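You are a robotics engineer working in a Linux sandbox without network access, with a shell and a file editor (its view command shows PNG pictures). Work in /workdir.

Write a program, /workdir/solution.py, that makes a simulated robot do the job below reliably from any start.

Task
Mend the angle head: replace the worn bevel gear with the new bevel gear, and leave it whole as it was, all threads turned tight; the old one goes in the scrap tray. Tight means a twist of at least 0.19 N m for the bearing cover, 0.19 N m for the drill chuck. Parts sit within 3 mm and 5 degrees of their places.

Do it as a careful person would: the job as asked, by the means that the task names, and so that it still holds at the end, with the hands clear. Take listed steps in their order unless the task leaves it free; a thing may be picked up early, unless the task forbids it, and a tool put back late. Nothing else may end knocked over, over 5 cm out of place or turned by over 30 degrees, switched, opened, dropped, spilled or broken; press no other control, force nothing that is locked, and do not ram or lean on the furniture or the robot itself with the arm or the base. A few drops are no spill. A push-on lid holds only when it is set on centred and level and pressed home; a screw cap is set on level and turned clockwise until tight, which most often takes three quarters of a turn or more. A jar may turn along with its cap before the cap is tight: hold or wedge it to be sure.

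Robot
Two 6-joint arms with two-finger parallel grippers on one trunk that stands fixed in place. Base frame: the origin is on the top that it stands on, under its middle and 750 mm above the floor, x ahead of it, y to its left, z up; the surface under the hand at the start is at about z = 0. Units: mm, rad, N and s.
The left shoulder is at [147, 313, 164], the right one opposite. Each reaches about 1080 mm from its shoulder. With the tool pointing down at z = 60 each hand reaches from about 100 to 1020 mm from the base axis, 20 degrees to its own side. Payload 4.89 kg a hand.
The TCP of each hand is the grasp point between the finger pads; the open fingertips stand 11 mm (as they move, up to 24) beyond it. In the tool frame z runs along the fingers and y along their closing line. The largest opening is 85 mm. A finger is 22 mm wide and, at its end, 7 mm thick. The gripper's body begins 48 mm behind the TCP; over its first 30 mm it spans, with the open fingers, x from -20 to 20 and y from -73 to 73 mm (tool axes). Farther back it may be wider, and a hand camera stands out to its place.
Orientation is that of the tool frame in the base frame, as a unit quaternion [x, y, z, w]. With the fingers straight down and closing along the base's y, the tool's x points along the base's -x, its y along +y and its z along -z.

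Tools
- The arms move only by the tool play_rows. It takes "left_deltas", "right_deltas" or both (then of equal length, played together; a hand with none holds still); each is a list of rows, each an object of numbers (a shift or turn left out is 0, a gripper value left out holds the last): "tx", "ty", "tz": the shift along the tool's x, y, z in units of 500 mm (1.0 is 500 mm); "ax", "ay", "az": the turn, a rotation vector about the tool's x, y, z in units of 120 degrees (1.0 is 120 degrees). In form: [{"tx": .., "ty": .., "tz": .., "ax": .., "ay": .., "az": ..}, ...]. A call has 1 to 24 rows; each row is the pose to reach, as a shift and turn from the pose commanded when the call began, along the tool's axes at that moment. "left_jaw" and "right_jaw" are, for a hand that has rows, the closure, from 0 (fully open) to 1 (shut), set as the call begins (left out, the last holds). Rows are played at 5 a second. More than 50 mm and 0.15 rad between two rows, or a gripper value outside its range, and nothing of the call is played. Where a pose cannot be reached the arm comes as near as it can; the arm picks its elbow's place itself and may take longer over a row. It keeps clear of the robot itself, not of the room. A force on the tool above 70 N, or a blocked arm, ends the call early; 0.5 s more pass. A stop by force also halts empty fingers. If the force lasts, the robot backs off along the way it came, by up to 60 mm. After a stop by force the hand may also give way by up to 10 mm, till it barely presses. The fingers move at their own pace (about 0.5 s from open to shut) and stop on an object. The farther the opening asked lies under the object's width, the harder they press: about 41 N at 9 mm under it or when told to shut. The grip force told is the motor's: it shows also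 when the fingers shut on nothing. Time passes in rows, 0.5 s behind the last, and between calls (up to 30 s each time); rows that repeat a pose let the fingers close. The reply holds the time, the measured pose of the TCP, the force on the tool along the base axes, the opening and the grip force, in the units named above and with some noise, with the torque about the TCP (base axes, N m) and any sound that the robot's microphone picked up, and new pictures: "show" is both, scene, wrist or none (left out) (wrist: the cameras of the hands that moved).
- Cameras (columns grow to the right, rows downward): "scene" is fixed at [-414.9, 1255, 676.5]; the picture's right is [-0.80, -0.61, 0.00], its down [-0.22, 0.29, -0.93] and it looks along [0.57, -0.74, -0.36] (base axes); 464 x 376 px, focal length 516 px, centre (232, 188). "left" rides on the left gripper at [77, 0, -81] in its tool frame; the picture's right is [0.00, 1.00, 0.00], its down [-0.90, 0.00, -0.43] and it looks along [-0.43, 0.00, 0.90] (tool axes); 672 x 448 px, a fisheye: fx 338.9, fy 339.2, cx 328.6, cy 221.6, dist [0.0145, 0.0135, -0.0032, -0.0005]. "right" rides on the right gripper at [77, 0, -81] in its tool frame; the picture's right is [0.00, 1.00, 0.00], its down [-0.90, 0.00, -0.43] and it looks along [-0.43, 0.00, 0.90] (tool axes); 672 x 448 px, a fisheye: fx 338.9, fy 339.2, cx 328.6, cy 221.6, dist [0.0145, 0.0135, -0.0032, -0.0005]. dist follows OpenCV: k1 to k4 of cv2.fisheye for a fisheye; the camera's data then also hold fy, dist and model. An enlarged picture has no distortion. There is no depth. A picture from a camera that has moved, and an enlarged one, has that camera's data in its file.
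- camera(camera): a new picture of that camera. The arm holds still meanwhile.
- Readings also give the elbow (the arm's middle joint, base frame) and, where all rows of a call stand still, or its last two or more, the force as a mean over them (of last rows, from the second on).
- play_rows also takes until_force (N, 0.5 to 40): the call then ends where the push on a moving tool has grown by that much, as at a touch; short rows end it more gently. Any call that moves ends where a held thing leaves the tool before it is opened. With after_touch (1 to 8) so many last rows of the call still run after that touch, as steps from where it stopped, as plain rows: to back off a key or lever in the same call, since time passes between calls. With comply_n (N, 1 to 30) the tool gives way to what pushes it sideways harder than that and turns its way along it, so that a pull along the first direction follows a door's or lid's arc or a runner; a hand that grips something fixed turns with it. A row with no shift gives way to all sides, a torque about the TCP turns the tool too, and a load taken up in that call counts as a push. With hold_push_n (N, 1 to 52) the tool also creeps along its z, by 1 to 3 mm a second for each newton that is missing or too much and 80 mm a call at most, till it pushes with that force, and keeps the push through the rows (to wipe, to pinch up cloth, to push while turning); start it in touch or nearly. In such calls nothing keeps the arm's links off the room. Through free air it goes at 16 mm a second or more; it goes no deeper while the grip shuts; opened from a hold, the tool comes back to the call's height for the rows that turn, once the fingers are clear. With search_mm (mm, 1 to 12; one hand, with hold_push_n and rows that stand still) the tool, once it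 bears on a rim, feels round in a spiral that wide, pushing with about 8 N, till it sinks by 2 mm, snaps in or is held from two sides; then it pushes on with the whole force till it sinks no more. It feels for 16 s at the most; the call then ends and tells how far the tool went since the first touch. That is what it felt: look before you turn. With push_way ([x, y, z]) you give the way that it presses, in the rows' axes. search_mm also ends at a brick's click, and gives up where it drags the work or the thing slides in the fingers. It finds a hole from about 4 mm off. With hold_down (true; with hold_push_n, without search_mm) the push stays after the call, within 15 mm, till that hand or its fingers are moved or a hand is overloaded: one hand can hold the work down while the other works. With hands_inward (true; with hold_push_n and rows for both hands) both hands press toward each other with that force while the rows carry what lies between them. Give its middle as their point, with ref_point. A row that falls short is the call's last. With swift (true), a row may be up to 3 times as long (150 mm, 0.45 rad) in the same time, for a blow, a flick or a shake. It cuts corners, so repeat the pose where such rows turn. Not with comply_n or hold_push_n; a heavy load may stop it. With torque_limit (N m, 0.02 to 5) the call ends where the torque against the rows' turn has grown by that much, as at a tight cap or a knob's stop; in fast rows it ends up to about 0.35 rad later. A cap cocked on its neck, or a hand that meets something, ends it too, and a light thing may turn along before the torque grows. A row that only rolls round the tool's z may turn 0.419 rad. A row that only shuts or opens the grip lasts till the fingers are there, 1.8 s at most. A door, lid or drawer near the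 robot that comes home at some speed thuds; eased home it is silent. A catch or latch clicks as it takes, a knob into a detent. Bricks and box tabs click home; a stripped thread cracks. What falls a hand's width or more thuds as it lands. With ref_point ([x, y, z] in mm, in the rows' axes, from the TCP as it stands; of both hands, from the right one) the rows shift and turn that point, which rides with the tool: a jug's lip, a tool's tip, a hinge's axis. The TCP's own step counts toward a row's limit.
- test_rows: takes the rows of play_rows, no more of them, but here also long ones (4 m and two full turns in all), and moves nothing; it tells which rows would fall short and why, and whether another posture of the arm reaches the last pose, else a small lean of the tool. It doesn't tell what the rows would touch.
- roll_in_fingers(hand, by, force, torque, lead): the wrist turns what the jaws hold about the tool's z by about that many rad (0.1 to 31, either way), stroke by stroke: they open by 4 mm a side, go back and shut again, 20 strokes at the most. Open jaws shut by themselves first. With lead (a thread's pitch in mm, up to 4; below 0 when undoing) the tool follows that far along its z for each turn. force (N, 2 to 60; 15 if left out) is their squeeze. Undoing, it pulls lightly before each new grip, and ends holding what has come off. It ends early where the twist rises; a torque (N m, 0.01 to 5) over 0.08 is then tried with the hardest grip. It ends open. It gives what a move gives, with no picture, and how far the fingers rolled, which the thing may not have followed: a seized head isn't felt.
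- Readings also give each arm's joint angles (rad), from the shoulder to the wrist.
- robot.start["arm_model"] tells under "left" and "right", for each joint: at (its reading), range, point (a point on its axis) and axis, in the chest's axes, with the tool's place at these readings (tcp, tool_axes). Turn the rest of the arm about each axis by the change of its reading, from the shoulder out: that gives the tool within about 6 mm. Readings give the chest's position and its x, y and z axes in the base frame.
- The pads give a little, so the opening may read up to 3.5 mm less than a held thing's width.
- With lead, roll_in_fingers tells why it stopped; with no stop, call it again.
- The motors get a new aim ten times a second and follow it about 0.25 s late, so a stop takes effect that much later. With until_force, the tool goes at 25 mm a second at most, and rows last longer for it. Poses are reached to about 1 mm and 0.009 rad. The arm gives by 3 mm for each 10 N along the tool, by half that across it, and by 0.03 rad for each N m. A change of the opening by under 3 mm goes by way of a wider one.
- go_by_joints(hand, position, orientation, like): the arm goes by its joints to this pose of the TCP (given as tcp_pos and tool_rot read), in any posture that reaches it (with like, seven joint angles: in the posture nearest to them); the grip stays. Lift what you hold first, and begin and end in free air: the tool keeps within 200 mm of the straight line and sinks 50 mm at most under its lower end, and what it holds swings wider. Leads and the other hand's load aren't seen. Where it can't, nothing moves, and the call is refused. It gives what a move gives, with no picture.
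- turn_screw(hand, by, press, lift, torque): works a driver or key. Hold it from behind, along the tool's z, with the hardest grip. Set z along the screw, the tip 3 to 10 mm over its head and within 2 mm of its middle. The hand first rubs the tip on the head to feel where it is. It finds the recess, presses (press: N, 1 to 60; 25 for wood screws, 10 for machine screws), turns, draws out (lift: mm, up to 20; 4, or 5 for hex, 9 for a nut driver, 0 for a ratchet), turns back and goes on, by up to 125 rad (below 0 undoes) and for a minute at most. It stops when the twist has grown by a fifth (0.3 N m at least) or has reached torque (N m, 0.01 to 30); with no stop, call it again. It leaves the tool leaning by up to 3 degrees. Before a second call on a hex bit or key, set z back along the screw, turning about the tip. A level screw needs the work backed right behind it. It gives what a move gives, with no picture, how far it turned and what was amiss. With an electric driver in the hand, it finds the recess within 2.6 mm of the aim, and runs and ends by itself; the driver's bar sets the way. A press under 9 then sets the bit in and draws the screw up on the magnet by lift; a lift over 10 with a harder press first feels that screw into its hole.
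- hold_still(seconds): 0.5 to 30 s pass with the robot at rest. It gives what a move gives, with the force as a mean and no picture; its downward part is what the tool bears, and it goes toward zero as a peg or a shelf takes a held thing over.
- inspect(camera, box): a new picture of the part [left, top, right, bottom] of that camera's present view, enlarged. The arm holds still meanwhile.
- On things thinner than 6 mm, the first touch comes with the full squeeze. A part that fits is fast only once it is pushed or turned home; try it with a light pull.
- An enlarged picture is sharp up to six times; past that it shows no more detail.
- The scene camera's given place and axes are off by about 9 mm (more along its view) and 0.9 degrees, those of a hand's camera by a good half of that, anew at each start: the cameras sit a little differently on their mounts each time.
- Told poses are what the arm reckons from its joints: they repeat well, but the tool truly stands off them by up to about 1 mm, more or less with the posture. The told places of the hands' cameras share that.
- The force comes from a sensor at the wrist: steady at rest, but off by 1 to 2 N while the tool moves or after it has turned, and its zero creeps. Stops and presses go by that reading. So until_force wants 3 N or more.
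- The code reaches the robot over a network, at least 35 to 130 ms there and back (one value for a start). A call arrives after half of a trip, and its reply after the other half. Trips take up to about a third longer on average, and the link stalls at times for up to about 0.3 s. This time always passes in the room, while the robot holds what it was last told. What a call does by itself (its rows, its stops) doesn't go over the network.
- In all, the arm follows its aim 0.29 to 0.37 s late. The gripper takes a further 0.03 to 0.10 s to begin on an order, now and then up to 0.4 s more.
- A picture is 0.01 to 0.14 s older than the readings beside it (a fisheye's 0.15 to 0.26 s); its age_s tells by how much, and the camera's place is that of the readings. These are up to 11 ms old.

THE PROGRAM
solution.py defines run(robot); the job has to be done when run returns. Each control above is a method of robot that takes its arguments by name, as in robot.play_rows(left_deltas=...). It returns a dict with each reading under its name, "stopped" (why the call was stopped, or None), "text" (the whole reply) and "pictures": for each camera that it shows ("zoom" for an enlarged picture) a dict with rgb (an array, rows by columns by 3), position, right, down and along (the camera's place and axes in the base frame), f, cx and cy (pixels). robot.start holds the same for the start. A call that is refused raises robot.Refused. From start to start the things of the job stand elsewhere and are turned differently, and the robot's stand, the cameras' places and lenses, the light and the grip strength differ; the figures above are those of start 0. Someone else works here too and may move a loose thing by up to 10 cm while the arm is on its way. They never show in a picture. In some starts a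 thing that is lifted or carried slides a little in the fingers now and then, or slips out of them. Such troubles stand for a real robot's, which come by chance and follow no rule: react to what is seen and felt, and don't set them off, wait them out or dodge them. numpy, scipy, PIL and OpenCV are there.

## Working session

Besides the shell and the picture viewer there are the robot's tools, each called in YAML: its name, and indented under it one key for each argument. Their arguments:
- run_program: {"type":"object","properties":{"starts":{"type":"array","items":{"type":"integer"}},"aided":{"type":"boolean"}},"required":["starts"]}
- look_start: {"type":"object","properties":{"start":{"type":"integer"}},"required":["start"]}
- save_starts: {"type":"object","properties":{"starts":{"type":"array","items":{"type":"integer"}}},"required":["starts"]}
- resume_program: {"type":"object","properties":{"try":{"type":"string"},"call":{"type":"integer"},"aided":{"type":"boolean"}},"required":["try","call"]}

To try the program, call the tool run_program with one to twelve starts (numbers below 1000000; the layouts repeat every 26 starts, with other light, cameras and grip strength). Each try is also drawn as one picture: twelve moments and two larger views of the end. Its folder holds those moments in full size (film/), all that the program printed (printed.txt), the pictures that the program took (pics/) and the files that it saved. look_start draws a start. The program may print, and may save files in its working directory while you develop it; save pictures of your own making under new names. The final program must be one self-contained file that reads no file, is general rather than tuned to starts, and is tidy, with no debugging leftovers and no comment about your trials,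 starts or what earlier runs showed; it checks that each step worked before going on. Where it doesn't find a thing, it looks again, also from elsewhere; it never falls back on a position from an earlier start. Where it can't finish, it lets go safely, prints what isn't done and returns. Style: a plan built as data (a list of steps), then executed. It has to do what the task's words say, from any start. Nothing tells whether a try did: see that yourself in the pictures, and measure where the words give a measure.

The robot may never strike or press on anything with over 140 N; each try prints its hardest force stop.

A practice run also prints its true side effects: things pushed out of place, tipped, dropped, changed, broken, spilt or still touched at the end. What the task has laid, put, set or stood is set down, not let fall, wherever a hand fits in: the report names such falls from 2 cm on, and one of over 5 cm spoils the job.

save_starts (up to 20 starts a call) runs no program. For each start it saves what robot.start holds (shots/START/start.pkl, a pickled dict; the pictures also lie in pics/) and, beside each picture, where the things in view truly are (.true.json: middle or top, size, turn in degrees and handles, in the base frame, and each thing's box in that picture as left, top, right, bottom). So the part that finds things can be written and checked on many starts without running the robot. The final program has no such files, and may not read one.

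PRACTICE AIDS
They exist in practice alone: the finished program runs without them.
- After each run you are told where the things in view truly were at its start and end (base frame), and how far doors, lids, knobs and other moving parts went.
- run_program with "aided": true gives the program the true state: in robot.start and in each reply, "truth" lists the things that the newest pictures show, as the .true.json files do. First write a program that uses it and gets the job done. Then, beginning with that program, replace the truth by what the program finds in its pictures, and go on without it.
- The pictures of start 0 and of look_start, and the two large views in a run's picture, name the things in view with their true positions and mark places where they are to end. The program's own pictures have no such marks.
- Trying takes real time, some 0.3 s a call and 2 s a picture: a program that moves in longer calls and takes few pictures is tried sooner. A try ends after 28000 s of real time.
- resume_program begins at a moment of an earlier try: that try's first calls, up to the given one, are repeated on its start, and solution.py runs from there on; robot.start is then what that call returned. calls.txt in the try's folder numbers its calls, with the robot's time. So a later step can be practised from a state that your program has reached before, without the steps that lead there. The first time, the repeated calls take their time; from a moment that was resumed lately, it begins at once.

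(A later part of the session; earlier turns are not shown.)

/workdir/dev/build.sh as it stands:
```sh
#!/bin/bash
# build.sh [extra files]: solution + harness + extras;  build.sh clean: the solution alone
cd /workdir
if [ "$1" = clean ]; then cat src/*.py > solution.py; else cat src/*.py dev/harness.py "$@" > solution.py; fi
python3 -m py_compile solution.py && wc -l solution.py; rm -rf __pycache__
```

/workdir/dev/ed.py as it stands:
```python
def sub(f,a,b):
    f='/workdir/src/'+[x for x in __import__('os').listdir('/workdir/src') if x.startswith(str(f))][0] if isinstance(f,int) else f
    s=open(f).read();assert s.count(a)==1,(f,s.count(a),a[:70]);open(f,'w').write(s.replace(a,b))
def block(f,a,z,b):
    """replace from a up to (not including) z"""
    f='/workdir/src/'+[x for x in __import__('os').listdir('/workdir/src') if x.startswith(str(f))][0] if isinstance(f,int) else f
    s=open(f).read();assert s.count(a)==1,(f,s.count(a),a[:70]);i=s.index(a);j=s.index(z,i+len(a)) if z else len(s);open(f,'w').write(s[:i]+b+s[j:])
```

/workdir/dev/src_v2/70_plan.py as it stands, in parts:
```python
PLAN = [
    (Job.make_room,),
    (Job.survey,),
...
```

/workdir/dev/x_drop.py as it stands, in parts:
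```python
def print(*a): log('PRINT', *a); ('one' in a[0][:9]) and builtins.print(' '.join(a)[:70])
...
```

```bash
cd /workdir && echo >> src/30_vision.py && python3 - <<'E'
import sys; sys.path.insert(0,'dev')
from ed import *
sub(70,'PLAN = [\n','# ---------------------------------------------------------------------------- the plan\n\nPLAN = [\n')
E
dev/build.sh clean
```

```text
1709 solution.py
```

run_program:
  starts: [532,533,534,536,537,538,539,540,541,542,543,544]

```text
start 532: the program ran to its end; ended at 645 s after 413 calls; force stops 0; side effects: none; picture: runs/027_start532/film.png
truly, at the start (base frame, mm): new bevel gear middle [261.0, 250.0, 12.0], turned 3.0 degrees; bearing cover middle [222.0, 460.0, 66.0], turned -90.0 degrees; drill chuck middle [222.0, 460.0, 116.0], turned -90.0 degrees; head scrap top [100.0, 202.0, 4.0], turned 21.0 degrees; leaflet middle [480.0, 494.0, 133.0], turned -80.0 degrees
truly, at the end (base frame, mm): new bevel gear middle [222.0, 460.0, 58.0], turned 32.0 degrees; bearing cover middle [222.0, 460.0, 66.0], turned -69.0 degrees; drill chuck middle [222.0, 460.0, 116.0], turned -55.0 degrees; worn bevel gear middle [99.0, 200.0, 16.0], turned -90.0 degrees; head scrap top [100.0, 202.0, 4.0], turned 21.0 degrees; scrap tray middle [100.0, 202.0, 14.0], turned 21.0 degrees
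Setback in 'put the new bevel gear on the spindle': the fingers didn't close on the new bevel gear
The bearing cover is tight at 0.32 N m.
The drill chuck is tight at 0.26 N m.
Done: the new gear is in, the head is closed tight and the worn gear is in the tray.

start 533: the program ran to its end; ended at 596 s after 378 calls; force stops 0; side effects: none; picture: runs/027_start533/film.png
truly, at the start (base frame, mm): new bevel gear middle [197.0, 89.0, 12.0], turned 121.0 degrees; bearing cover middle [222.0, 360.0, 66.0], turned -90.0 degrees; drill chuck middle [222.0, 360.0, 116.0], turned -90.0 degrees; head scrap top [130.0, 244.0, 4.0], turned -89.0 degrees; leaflet middle [546.0, 372.0, 133.0], turned -98.0 degrees
truly, at the end (base frame, mm): new bevel gear middle [222.0, 360.0, 58.0], turned 134.0 degrees; bearing cover middle [222.0, 360.0, 66.0], turned 24.0 degrees; drill chuck middle [222.0, 360.0, 116.0], turned 64.0 degrees; worn bevel gear middle [125.0, 239.0, 16.0], turned -135.0 degrees; head scrap top [130.0, 244.0, 4.0], turned -89.0 degrees; scrap tray middle [130.0, 244.0, 14.0], turned -89.0 degrees; leaflet middle [546.0, 372.0, 133.0], turned -98.0 degrees
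The bearing cover is tight at 0.29 N m.
The drill chuck is tight at 0.29 N m.
Done: the new gear is in, the head is closed tight and the worn gear is in the tray.

start 534: the program ran to its end; ended at 514 s after 311 calls; force stops 0; side effects: none; picture: runs/027_start534/film.png
truly, at the start (base frame, mm): new bevel gear middle [203.0, 316.0, 12.0], turned -1.0 degrees; bearing cover middle [222.0, 510.0, 66.0], turned -90.0 degrees; drill chuck middle [222.0, 510.0, 116.0], turned -90.0 degrees; head scrap top [286.0, 216.0, 4.0], turned 8.0 degrees; leaflet middle [470.0, 629.0, 133.0], turned -94.0 degrees; scrap tray middle [286.0, 216.0, 14.0], turned 8.0 degrees
truly, at the end (base frame, mm): new bevel gear middle [203.0, 316.0, 12.0], turned -1.0 degrees; ball bearing middle [222.0, 510.0, 75.0], turned -90.0 degrees; bearing cover middle [222.0, 510.0, 70.0], turned -68.0 degrees; drill chuck middle [272.0, 376.0, 28.0], turned -92.0 degrees; head scrap top [286.0, 216.0, 4.0], turned 8.0 degrees; scrap tray middle [286.0, 216.0, 14.0], turned 8.0 degrees
Setback in 'take the bearing cover off and stand it aside': stopped in row 15 (right hand): the held thing left the tool; the commanded pose is now the measured one
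Setback in 'take the bearing cover off and stand it aside': the fingers didn't close on the bearing cover
Setback in 'take the bearing cover off and stand it aside': the fingers didn't close on the bearing cover
Setback in 'take the bearing cover off and stand it aside': the fingers didn't close on the bearing cover
Setback in 'take the bearing cover off and stand it aside': the fingers didn't close on the bearing cover
Setback in 'take the bearing cover off and stand it aside': the fingers didn't close on the bearing cover
Setback in 'take the bearing cover off and stand it aside': the fingers didn't close on the bearing cover
Setback in 'take the bearing cover off and stand it aside': the fingers didn't close on the bearing cover
Not done: take the bearing cover off and stand it aside; take the ball bearing off and stand it aside; have the worn bevel gear in the scrap tray; put the new bevel gear on the spindle; put the ball bearing on the spindle; put the bearing cover on the spindle; screw the bearing cover tight; put the drill chuck on the spindle; screw the drill chuck tight; have the worn bevel gear in the scrap tray

start 536: the program ran to its end; ended at 597 s after 385 calls; force stops 0; side effects: none; picture: runs/027_start536/film.png
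truly, at the start (base frame, mm): new bevel gear middle [288.0, 339.0, 12.0], turned 74.0 degrees; bearing cover middle [222.0, 460.0, 66.0], turned -90.0 degrees; drill chuck middle [222.0, 460.0, 116.0], turned -90.0 degrees; head scrap top [242.0, 195.0, 4.0], turned -58.0 degrees; leaflet middle [511.0, 515.0, 133.0], turned -75.0 degrees
truly, at the end (base frame, mm): new bevel gear middle [222.0, 460.0, 58.0], turned 87.0 degrees; bearing cover middle [222.0, 460.0, 66.0], turned -68.0 degrees; drill chuck middle [222.0, 460.0, 116.0], turned -80.0 degrees; worn bevel gear middle [245.0, 187.0, 16.0], turned -105.0 degrees; head scrap top [242.0, 195.0, 4.0], turned -58.0 degrees; scrap tray middle [242.0, 195.0, 14.0], turned -58.0 degrees
The bearing cover is tight at 0.32 N m.
The drill chuck is tight at 0.35 N m.
Done: the new gear is in, the head is closed tight and the worn gear is in the tray.

start 537: the program ran to its end; ended at 607 s after 409 calls; force stops 0; side effects: none; picture: runs/027_start537/film.png
truly, at the start (base frame, mm): new bevel gear middle [194.0, 355.0, 12.0], turned -1.0 degrees; bearing cover middle [222.0, 460.0, 66.0], turned -90.0 degrees; drill chuck middle [222.0, 460.0, 116.0], turned -90.0 degrees; head scrap top [199.0, 159.0, 4.0], turned -49.0 degrees; leaflet middle [506.0, 360.0, 133.0], turned -109.0 degrees
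truly, at the end (base frame, mm): new bevel gear middle [222.0, 460.0, 58.0], turned -45.0 degrees; bearing cover middle [222.0, 460.0, 66.0], turned -70.0 degrees; drill chuck middle [222.0, 460.0, 116.0], turned 119.0 degrees; worn bevel gear middle [190.0, 160.0, 16.0], turned -105.0 degrees; head scrap top [199.0, 159.0, 4.0], turned -49.0 degrees; scrap tray middle [199.0, 159.0, 14.0], turned -49.0 degrees; leaflet middle [506.0, 360.0, 133.0], turned -109.0 degrees
Setback in 'put the ball bearing on the spindle': the fingers didn't close on the ball bearing
The bearing cover is tight at 0.34 N m.
The drill chuck is tight at 0.26 N m.
Done: the new gear is in, the head is closed tight and the worn gear is in the tray.

start 538: the program ran to its end; ended at 623 s after 398 calls; force stops 0; side effects: none; picture: runs/027_start538/film.png
truly, at the start (base frame, mm): new bevel gear middle [184.0, 284.0, 12.0], turned 171.0 degrees; bearing cover middle [222.0, 460.0, 66.0], turned -90.0 degrees; drill chuck middle [222.0, 460.0, 116.0], turned -90.0 degrees; head scrap top [245.0, 164.0, 4.0], turned -149.0 degrees; leaflet middle [540.0, 424.0, 133.0], turned -102.0 degrees; scrap tray middle [245.0, 164.0, 14.0], turned -149.0 degrees
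truly, at the end (base frame, mm): new bevel gear middle [222.0, 460.0, 58.0], turned 179.0 degrees; bearing cover middle [222.0, 460.0, 66.0], turned -48.0 degrees; drill chuck middle [222.0, 460.0, 116.0], turned -75.0 degrees; worn bevel gear middle [239.0, 161.0, 16.0], turned -105.0 degrees; head scrap top [245.0, 164.0, 4.0], turned -149.0 degrees; scrap tray middle [245.0, 164.0, 14.0], turned -149.0 degrees
Setback in 'put the bearing cover on the spindle': the bearing cover is no longer where it was
The bearing cover is tight at 0.29 N m.
The drill chuck is tight at 0.33 N m.
Done: the new gear is in, the head is closed tight and the worn gear is in the tray.

start 539: the program ran to its end; ended at 560 s after 377 calls; force stops 0; side effects: none; picture: runs/027_start539/film.png
truly, at the start (base frame, mm): new bevel gear middle [268.0, 207.0, 12.0], turned -140.0 degrees; bearing cover middle [222.0, 360.0, 66.0], turned -90.0 degrees; drill chuck middle [222.0, 360.0, 116.0], turned -90.0 degrees; head scrap top [154.0, 112.0, 4.0], turned -73.0 degrees; leaflet middle [478.0, 467.0, 133.0], turned -74.0 degrees; scrap tray middle [154.0, 112.0, 14.0], turned -73.0 degrees
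truly, at the end (base frame, mm): new bevel gear middle [222.0, 360.0, 58.0], turned -122.0 degrees; bearing cover middle [222.0, 360.0, 66.0], turned 30.0 degrees; drill chuck middle [222.0, 360.0, 116.0], turned 72.0 degrees; worn bevel gear middle [148.0, 114.0, 16.0], turned -105.0 degrees; head scrap top [154.0, 112.0, 4.0], turned -73.0 degrees; scrap tray middle [154.0, 112.0, 14.0], turned -73.0 degrees; leaflet middle [478.0, 467.0, 133.0], turned -74.0 degrees
The bearing cover is tight at 0.29 N m.
The drill chuck is tight at 0.28 N m.
Done: the new gear is in, the head is closed tight and the worn gear is in the tray.

start 540: the program ran to its end; ended at 711 s after 450 calls; force stops 0; side effects: none; picture: runs/027_start540/film.png
truly, at the start (base frame, mm): new bevel gear middle [213.0, 41.0, 12.0], turned 115.0 degrees; bearing cover middle [222.0, 360.0, 66.0], turned -90.0 degrees; drill chuck middle [222.0, 360.0, 116.0], turned -90.0 degrees; head scrap top [204.0, 192.0, 4.0], turned 89.0 degrees
truly, at the end (base frame, mm): new bevel gear middle [222.0, 360.0, 58.0], turned 131.0 degrees; bearing cover middle [222.0, 360.0, 66.0], turned 37.0 degrees; drill chuck middle [222.0, 360.0, 116.0], turned 53.0 degrees; worn bevel gear middle [200.0, 173.0, 16.0], turned -122.0 degrees; head scrap top [204.0, 193.0, 4.0], turned 89.0 degrees; scrap tray middle [204.0, 193.0, 14.0], turned 89.0 degrees; leaflet middle [503.0, 385.0, 133.0], turned -101.0 degrees
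Setback in 'have the worn bevel gear in the scrap tray': stopped in row 1 (right hand): the held thing left the tool; the commanded pose is now the measured one
Setback in 'put the ball bearing on the spindle': stopped in row 10 (right hand): the held thing left the tool; the commanded pose is now the measured one
The bearing cover is tight at 0.28 N m.
The drill chuck is tight at 0.30 N m.
Done: the new gear is in, the head is closed tight and the worn gear is in the tray.

start 541: the program ran to its end; ended at 602 s after 388 calls; force stops 0; side effects: none; picture: runs/027_start541/film.png
truly, at the start (base frame, mm): new bevel gear middle [213.0, 152.0, 12.0], turned 26.0 degrees; bearing cover middle [222.0, 410.0, 66.0], turned -90.0 degrees; drill chuck middle [222.0, 410.0, 116.0], turned -90.0 degrees; head scrap top [112.0, 171.0, 4.0], turned 87.0 degrees; leaflet middle [512.0, 412.0, 133.0], turned -109.0 degrees
truly, at the end (base frame, mm): new bevel gear middle [222.0, 410.0, 58.0], turned 37.0 degrees; bearing cover middle [222.0, 410.0, 66.0], turned 3.0 degrees; drill chuck middle [222.0, 410.0, 116.0], turned 33.0 degrees; worn bevel gear middle [108.0, 150.0, 16.0], turned -75.0 degrees; head scrap top [112.0, 171.0, 4.0], turned 87.0 degrees; scrap tray middle [112.0, 171.0, 14.0], turned 87.0 degrees; leaflet middle [512.0, 412.0, 133.0], turned -109.0 degrees
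The bearing cover is tight at 0.25 N m.
The drill chuck is tight at 0.30 N m.
Done: the new gear is in, the head is closed tight and the worn gear is in the tray.

start 542: the program ran to its end; ended at 601 s after 407 calls; force stops 0; side effects: none; picture: runs/027_start542/film.png
truly, at the start (base frame, mm): new bevel gear middle [132.0, 12.0, 12.0], turned 164.0 degrees; bearing cover middle [222.0, 360.0, 66.0], turned -90.0 degrees; drill chuck middle [222.0, 360.0, 116.0], turned -90.0 degrees; head scrap top [189.0, 184.0, 4.0], turned 6.0 degrees; leaflet middle [497.0, 411.0, 133.0], turned -93.0 degrees; scrap tray middle [189.0, 184.0, 14.0], turned 6.0 degrees
truly, at the end (base frame, mm): new bevel gear middle [222.0, 360.0, 58.0], turned 73.0 degrees; bearing cover middle [222.0, 360.0, 66.0], turned 22.0 degrees; drill chuck middle [222.0, 360.0, 116.0], turned 61.0 degrees; worn bevel gear middle [187.0, 177.0, 16.0], turned -105.0 degrees; head scrap top [189.0, 184.0, 4.0], turned 6.0 degrees; scrap tray middle [189.0, 184.0, 14.0], turned 6.0 degrees; leaflet middle [497.0, 411.0, 133.0], turned -93.0 degrees
The bearing cover is tight at 0.27 N m.
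The drill chuck is tight at 0.38 N m.
Done: the new gear is in, the head is closed tight and the worn gear is in the tray.

start 543: the program ran to its end; ended at 721 s after 471 calls; force stops 0; side effects: none; picture: runs/027_start543/film.png
truly, at the start (base frame, mm): new bevel gear middle [244.0, 574.0, 12.0], turned 117.0 degrees; bearing cover middle [222.0, 460.0, 66.0], turned -90.0 degrees; drill chuck middle [222.0, 460.0, 116.0], turned -90.0 degrees; head scrap top [222.0, 70.0, 4.0], turned -92.0 degrees; scrap tray middle [222.0, 70.0, 14.0], turned -92.0 degrees
truly, at the end (base frame, mm): new bevel gear middle [222.0, 460.0, 58.0], turned 90.0 degrees; bearing cover middle [222.0, 460.0, 66.0], turned -65.0 degrees; drill chuck middle [222.0, 460.0, 116.0], turned 82.0 degrees; worn bevel gear middle [220.0, 48.0, 16.0], turned -120.0 degrees; head scrap top [222.0, 70.0, 4.0], turned -92.0 degrees; scrap tray middle [222.0, 70.0, 14.0], turned -92.0 degrees
The bearing cover is tight at 0.28 N m.
The drill chuck is tight at 0.33 N m.
Done: the new gear is in, the head is closed tight and the worn gear is in the tray.

start 544: the program ran to its end; ended at 578 s after 381 calls; force stops 0; side effects: none; picture: runs/027_start544/film.png
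truly, at the start (base frame, mm): new bevel gear middle [154.0, 241.0, 12.0], turned -13.0 degrees; bearing cover middle [222.0, 360.0, 66.0], turned -90.0 degrees; drill chuck middle [222.0, 360.0, 116.0], turned -90.0 degrees; head scrap top [120.0, 116.0, 4.0], turned -170.0 degrees; leaflet middle [530.0, 407.0, 133.0], turned -99.0 degrees
truly, at the end (base frame, mm): new bevel gear middle [222.0, 360.0, 58.0], turned -13.0 degrees; bearing cover middle [222.0, 360.0, 66.0], turned 20.0 degrees; drill chuck middle [222.0, 360.0, 116.0], turned 53.0 degrees; worn bevel gear middle [117.0, 108.0, 16.0], turned -75.0 degrees; head scrap top [120.0, 116.0, 4.0], turned -170.0 degrees; scrap tray middle [120.0, 116.0, 14.0], turned -170.0 degrees; leaflet middle [530.0, 407.0, 133.0], turned -99.0 degrees
The bearing cover is tight at 0.29 N m.
The drill chuck is tight at 0.32 N m.
Done: the new gear is in, the head is closed tight and the worn gear is in the tray.
```

View /workdir/runs/027_start534/film.png

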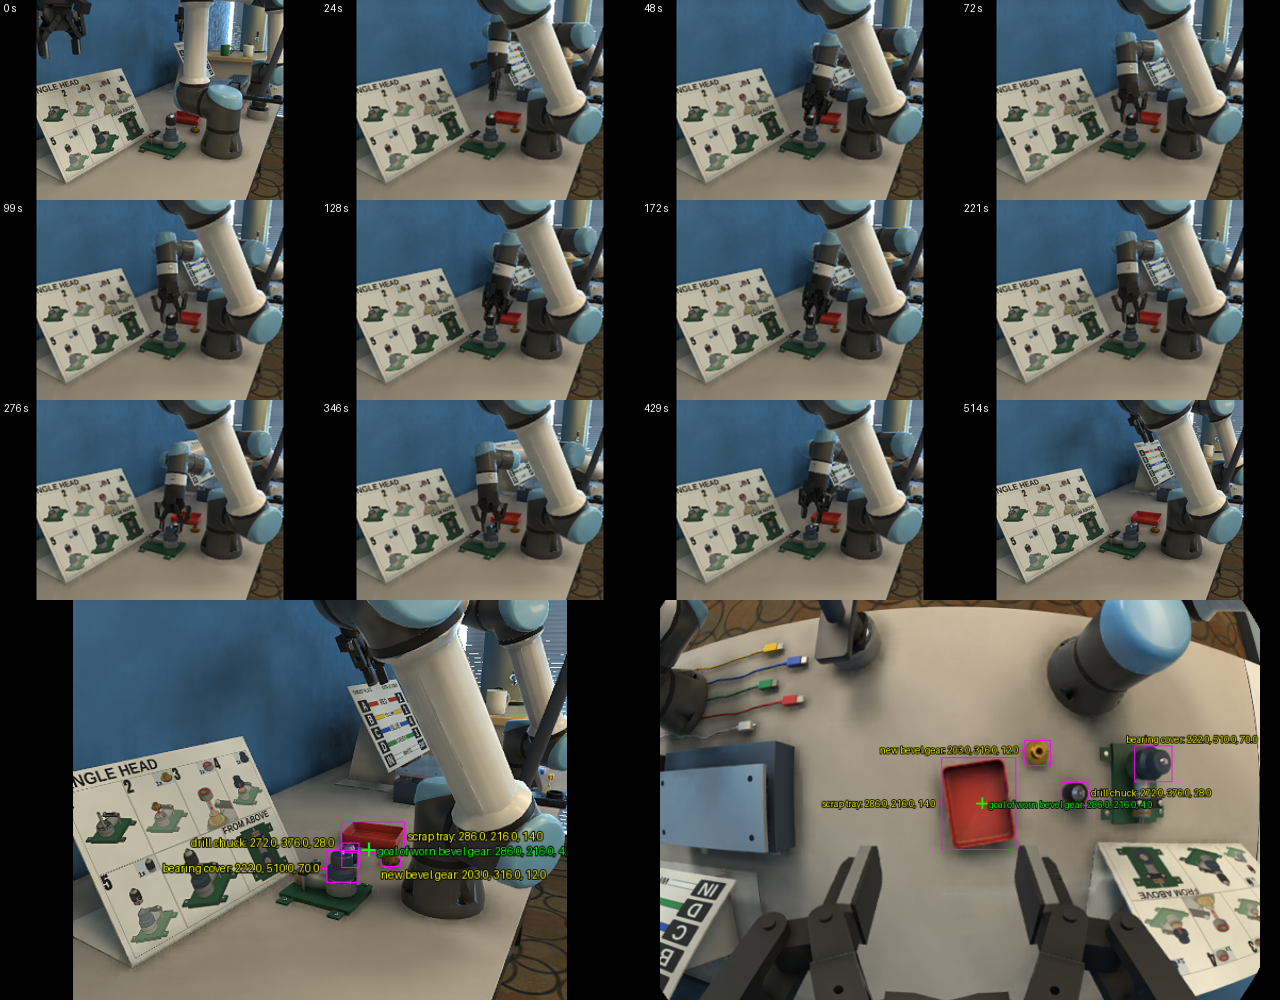

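```bash
cd /workdir && ls runs/027_start534 runs/027_start534/pics | head -80; sed -n 130,260p runs/027_start534/calls.txt | cut -c1-220
```

```text
runs/027_start534:
calls.txt
film
film.png
pics
printed.txt
solution.py

runs/027_start534/pics:
000_left.json
000_left.png
000_right.json
000_right.png
000_scene.json
000_scene.png
009_right.json
009_right.png
013_right.json
013_right.png
016_zoom.json
016_zoom.png
024_zoom.json
024_zoom.png
027_zoom.json
027_zoom.png
031_zoom.json
031_zoom.png
035_right.json
035_right.png
036_zoom.json
036_zoom.png
163_right.json
163_right.png
164_zoom.json
164_zoom.png
167_zoom.json
167_zoom.png
177_zoom.json
177_zoom.png
183_zoom.json
183_zoom.png
268_right.json
268_right.png
269_zoom.json
269_zoom.png
272_zoom.json
272_zoom.png
130 244.4 s play_rows
131 247.2 s play_rows
132 247.3 s camera
133 247.4 s inspect
134 247.8 s test_rows
135 251.4 s play_rows
136 251.4 s inspect
137 251.8 s test_rows
138 252.6 s play_rows
139 255.7 s play_rows
140 256.7 s play_rows
141 258.8 s play_rows
142 259.6 s play_rows
143 259.7 s test_rows
144 261.7 s play_rows
145 261.8 s inspect
146 263.2 s play_rows
147 265.6 s play_rows
148 268.0 s play_rows
149 269.2 s play_rows
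150 270.7 s play_rows
151 270.7 s inspect
152 270.9 s test_rows
153 273.2 s play_rows
154 273.2 s test_rows
155 273.6 s test_rows
156 276.2 s play_rows
157 277.2 s play_rows
158 279.1 s play_rows
159 280.1 s play_rows
160 281.7 s play_rows
161 284.6 s play_rows
162 286.0 s play_rows
163 288.7 s play_rows
164 290.3 s play_rows
165 293.3 s play_rows
166 295.2 s play_rows
167 297.9 s play_rows
168 298.9 s play_rows
169 301.9 s play_rows
170 303.8 s play_rows
171 306.4 s play_rows
172 308.1 s play_rows
173 311.1 s play_rows
174 312.6 s play_rows
175 315.2 s play_rows
176 316.8 s play_rows
177 319.9 s play_rows
178 321.3 s play_rows
179 324.0 s play_rows
180 325.6 s play_rows
181 328.6 s play_rows
182 330.1 s play_rows
183 332.7 s play_rows
184 334.3 s play_rows
185 337.3 s play_rows
186 338.8 s play_rows
187 341.7 s play_rows
188 343.3 s play_rows
189 346.4 s play_rows
190 347.8 s play_rows
191 350.5 s play_rows
192 352.1 s play_rows
193 355.1 s play_rows
194 356.6 s play_rows
195 359.2 s play_rows
196 360.8 s play_rows
197 363.9 s play_rows
198 365.3 s play_rows
199 368.0 s play_rows
200 369.6 s play_rows
201 372.6 s play_rows
202 374.1 s play_rows
203 376.7 s play_rows
204 378.4 s play_rows
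205 381.4 s play_rows
206 382.9 s play_rows
207 385.5 s play_rows
208 387.1 s play_rows
209 390.1 s play_rows
210 391.6 s play_rows
211 394.2 s play_rows
212 395.9 s play_rows
213 398.9 s play_rows
214 400.4 s play_rows
215 403.0 s play_rows
216 404.6 s play_rows
217 407.7 s play_rows
218 409.1 s play_rows
219 411.8 s play_rows
220 413.4 s play_rows
221 416.4 s play_rows
222 417.3 s play_rows
223 418.3 s play_rows
224 419.5 s play_rows
225 419.6 s test_rows
226 422.6 s play_rows
227 425.1 s play_rows
228 425.2 s camera
229 425.3 s inspect
230 425.7 s test_rows
231 429.0 s play_rows
232 429.1 s inspect
233 429.4 s test_rows
234 430.3 s play_rows
235 432.9 s play_rows
236 434.0 s play_rows
237 437.6 s play_rows
238 438.8 s play_rows
239 440.0 s play_rows
240 440.1 s test_rows
241 441.6 s play_rows
242 441.6 s test_rows
243 441.7 s test_rows
244 443.7 s play_rows
245 444.8 s play_rows
246 446.6 s play_rows
247 447.6 s play_rows
248 448.7 s play_rows
249 449.9 s play_rows
250 450.0 s test_rows
251 451.8 s play_rows
252 451.8 s test_rows
253 451.8 s test_rows
254 453.9 s play_rows
255 454.9 s play_rows
256 456.9 s play_rows
257 458.0 s play_rows
258 459.0 s play_rows
259 460.3 s play_rows
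260 460.4 s test_rows
```

```bash
cd /workdir && cat dev/x_drop.py; cat dev/drops.py; python3 - <<'E'
import glob,re,numpy as np,collections
E=collections.defaultdict(list)
for f in glob.glob('runs/0[12]*/log.txt'):
    for l in open(f):
        m=re.search(r'measure v\d+ (.*?) (far)? ?fit (\S+) \[(.*?)\] .*TRUE \[(.*?)\]',l)
        if m:
            p=np.array(m[4].split(),float); t=np.array(m[5].split(','),float)
            if np.hypot(*(p-t)[:2])<5 and t[2]>45: E[m[1].strip(),m[2]].append((p[2]-t[2],float(m[3])))
for k,v in sorted(E.items(),key=str):
    v=np.array(v); print(k,len(v),'dz',np.percentile(v[:,0],[0,5,50,95,100]).round(1),'score',np.percentile(v[:,1],[0,5,50]).round(2))
E
```

```text
def print(*a): log('PRINT', *a); ('one' in a[0][:9]) and builtins.print(' '.join(a)[:70])
_D = {'rng': None, 'armed': False}
_att2 = attempt
def attempt(job, step):
    if _D['rng'] is None: _D['rng'] = np.random.default_rng(int(job.arm.lens['rgb'].sum()))
    _D['armed'] = _D['rng'].random() < 0.6
    return _att2(job, step)
_move = Arm.move
def move(self, *goals, stride=40, **o):
    h = _S['job'] and _S['job'].hold
    if h and stride == 30 and _D['armed'] and len(goals) > 4:
        _D['armed'] = False
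        w = np.array([p[2, 3] for p in goals]); k = _D['rng'].choice(len(goals), p=w / w.sum())
        _move(self, *goals[:k + 1], stride=30)
        at = carry(self.pose @ h.pose, (0, 0, 0))
        try: self.play((list(goals[k + 1::2]) + [goals[-1]] * 3)[:2], h.width + 8); self.jaws(h.width - 12)
        finally: log('DROP', h.part.name, 'from', at, 'axis', _S['job'].bench.axis)
        raise Setback('dropped by the test')
    return _move(self, *goals, stride=stride, **o)
Arm.move = move
import sys,re,glob,collections
for d in sorted(glob.glob('runs/%s_*'%sys.argv[1])):
    L=open(d+'/log.txt').read().split('\n');print('==',d)
    for i,l in enumerate(L):
        if ' DROP ' in l or 'slipped' in l or 'left the tool' in l:
            j=next((k for k in range(i,len(L)) if ' STEP ' in L[k]),len(L));t=next((x.split('TRUE')[1][:-5] for x in L[i:j] if 'measure' in x and 'TRUE' in x),'?')
            sb=collections.Counter(x.split(': ',1)[1][:48] for x in L[i+1:j] if 'PRINT Setb' in x and 'by the test' not in x)
            print(' ',re.sub('axis.*|PRINT Setback in','',l)[:90],'->',t,'%.0fs'%(float(L[min(j,len(L)-2)].split()[0])-float(l.split()[0])),dict(sb) or '')
('ball bearing  True', None) 27 dz [-0.7 -0.3  0.5  1.5  1.5] score [0.94 1.   1.  ]
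('ball bearing far True', None) 10 dz [-0.6 -0.4  0.2  1.5  1.8] score [1. 1. 1.]
('ball bearing', 'far') 62 dz [-2.5 -1.   0.2  1.4  2.2] score [1. 1. 1.]
('ball bearing', None) 91 dz [-2.1 -1.   0.4  1.2  1.5] score [1. 1. 1.]
('bearing cover  True', None) 42 dz [-2.7 -1.3 -0.3  1.1  1.2] score [0.85 0.9  0.95]
('bearing cover far True', None) 10 dz [-1.4 -1.3 -0.3  0.9  1. ] score [0.78 0.81 0.9 ]
('bearing cover', 'far') 62 dz [-2.4 -1.2  0.5  3.2  4.7] score [0.88 0.9  0.92]
('bearing cover', None) 119 dz [-2.3 -1.   0.   0.9  1.3] score [0.9  0.93 0.97]
('drill chuck  True', None) 41 dz [-2.6 -0.9  0.   1.4  1.7] score [0.83 0.89 0.98]
('drill chuck far True', None) 16 dz [-2.  -1.7 -0.2  1.2  2. ] score [0.77 0.78 0.98]
('drill chuck', 'far') 71 dz [-2.5 -2.   0.   1.   1.7] score [0.89 0.92 0.99]
('drill chuck', None) 125 dz [-2.7 -1.   0.2  1.2  2.1] score [0.79 0.93 0.99]
('new bevel gear  True', None) 14 dz [-2.2 -1.7 -1.1  0.1  0.4] score [0.79 0.88 0.97]
('new bevel gear', None) 30 dz [-1.  -0.9 -0.5  0.3  0.5] score [0.94 0.96 0.98]
('worn bevel gear  True', None) 11 dz [-3.  -2.4 -1.6  0.1  1. ] score [0.76 0.76 0.79]
('worn bevel gear far True', None) 11 dz [-2.  -1.9 -1.1  0.1  0.4] score [0.75 0.76 0.81]
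('worn bevel gear', 'far') 57 dz [-2.2 -1.9 -0.6  2.3  3.9] score [0.75 0.77 0.82]
('worn bevel gear', None) 58 dz [-3.  -2.2 -1.   0.   2.1] score [0.76 0.78 0.82]
```

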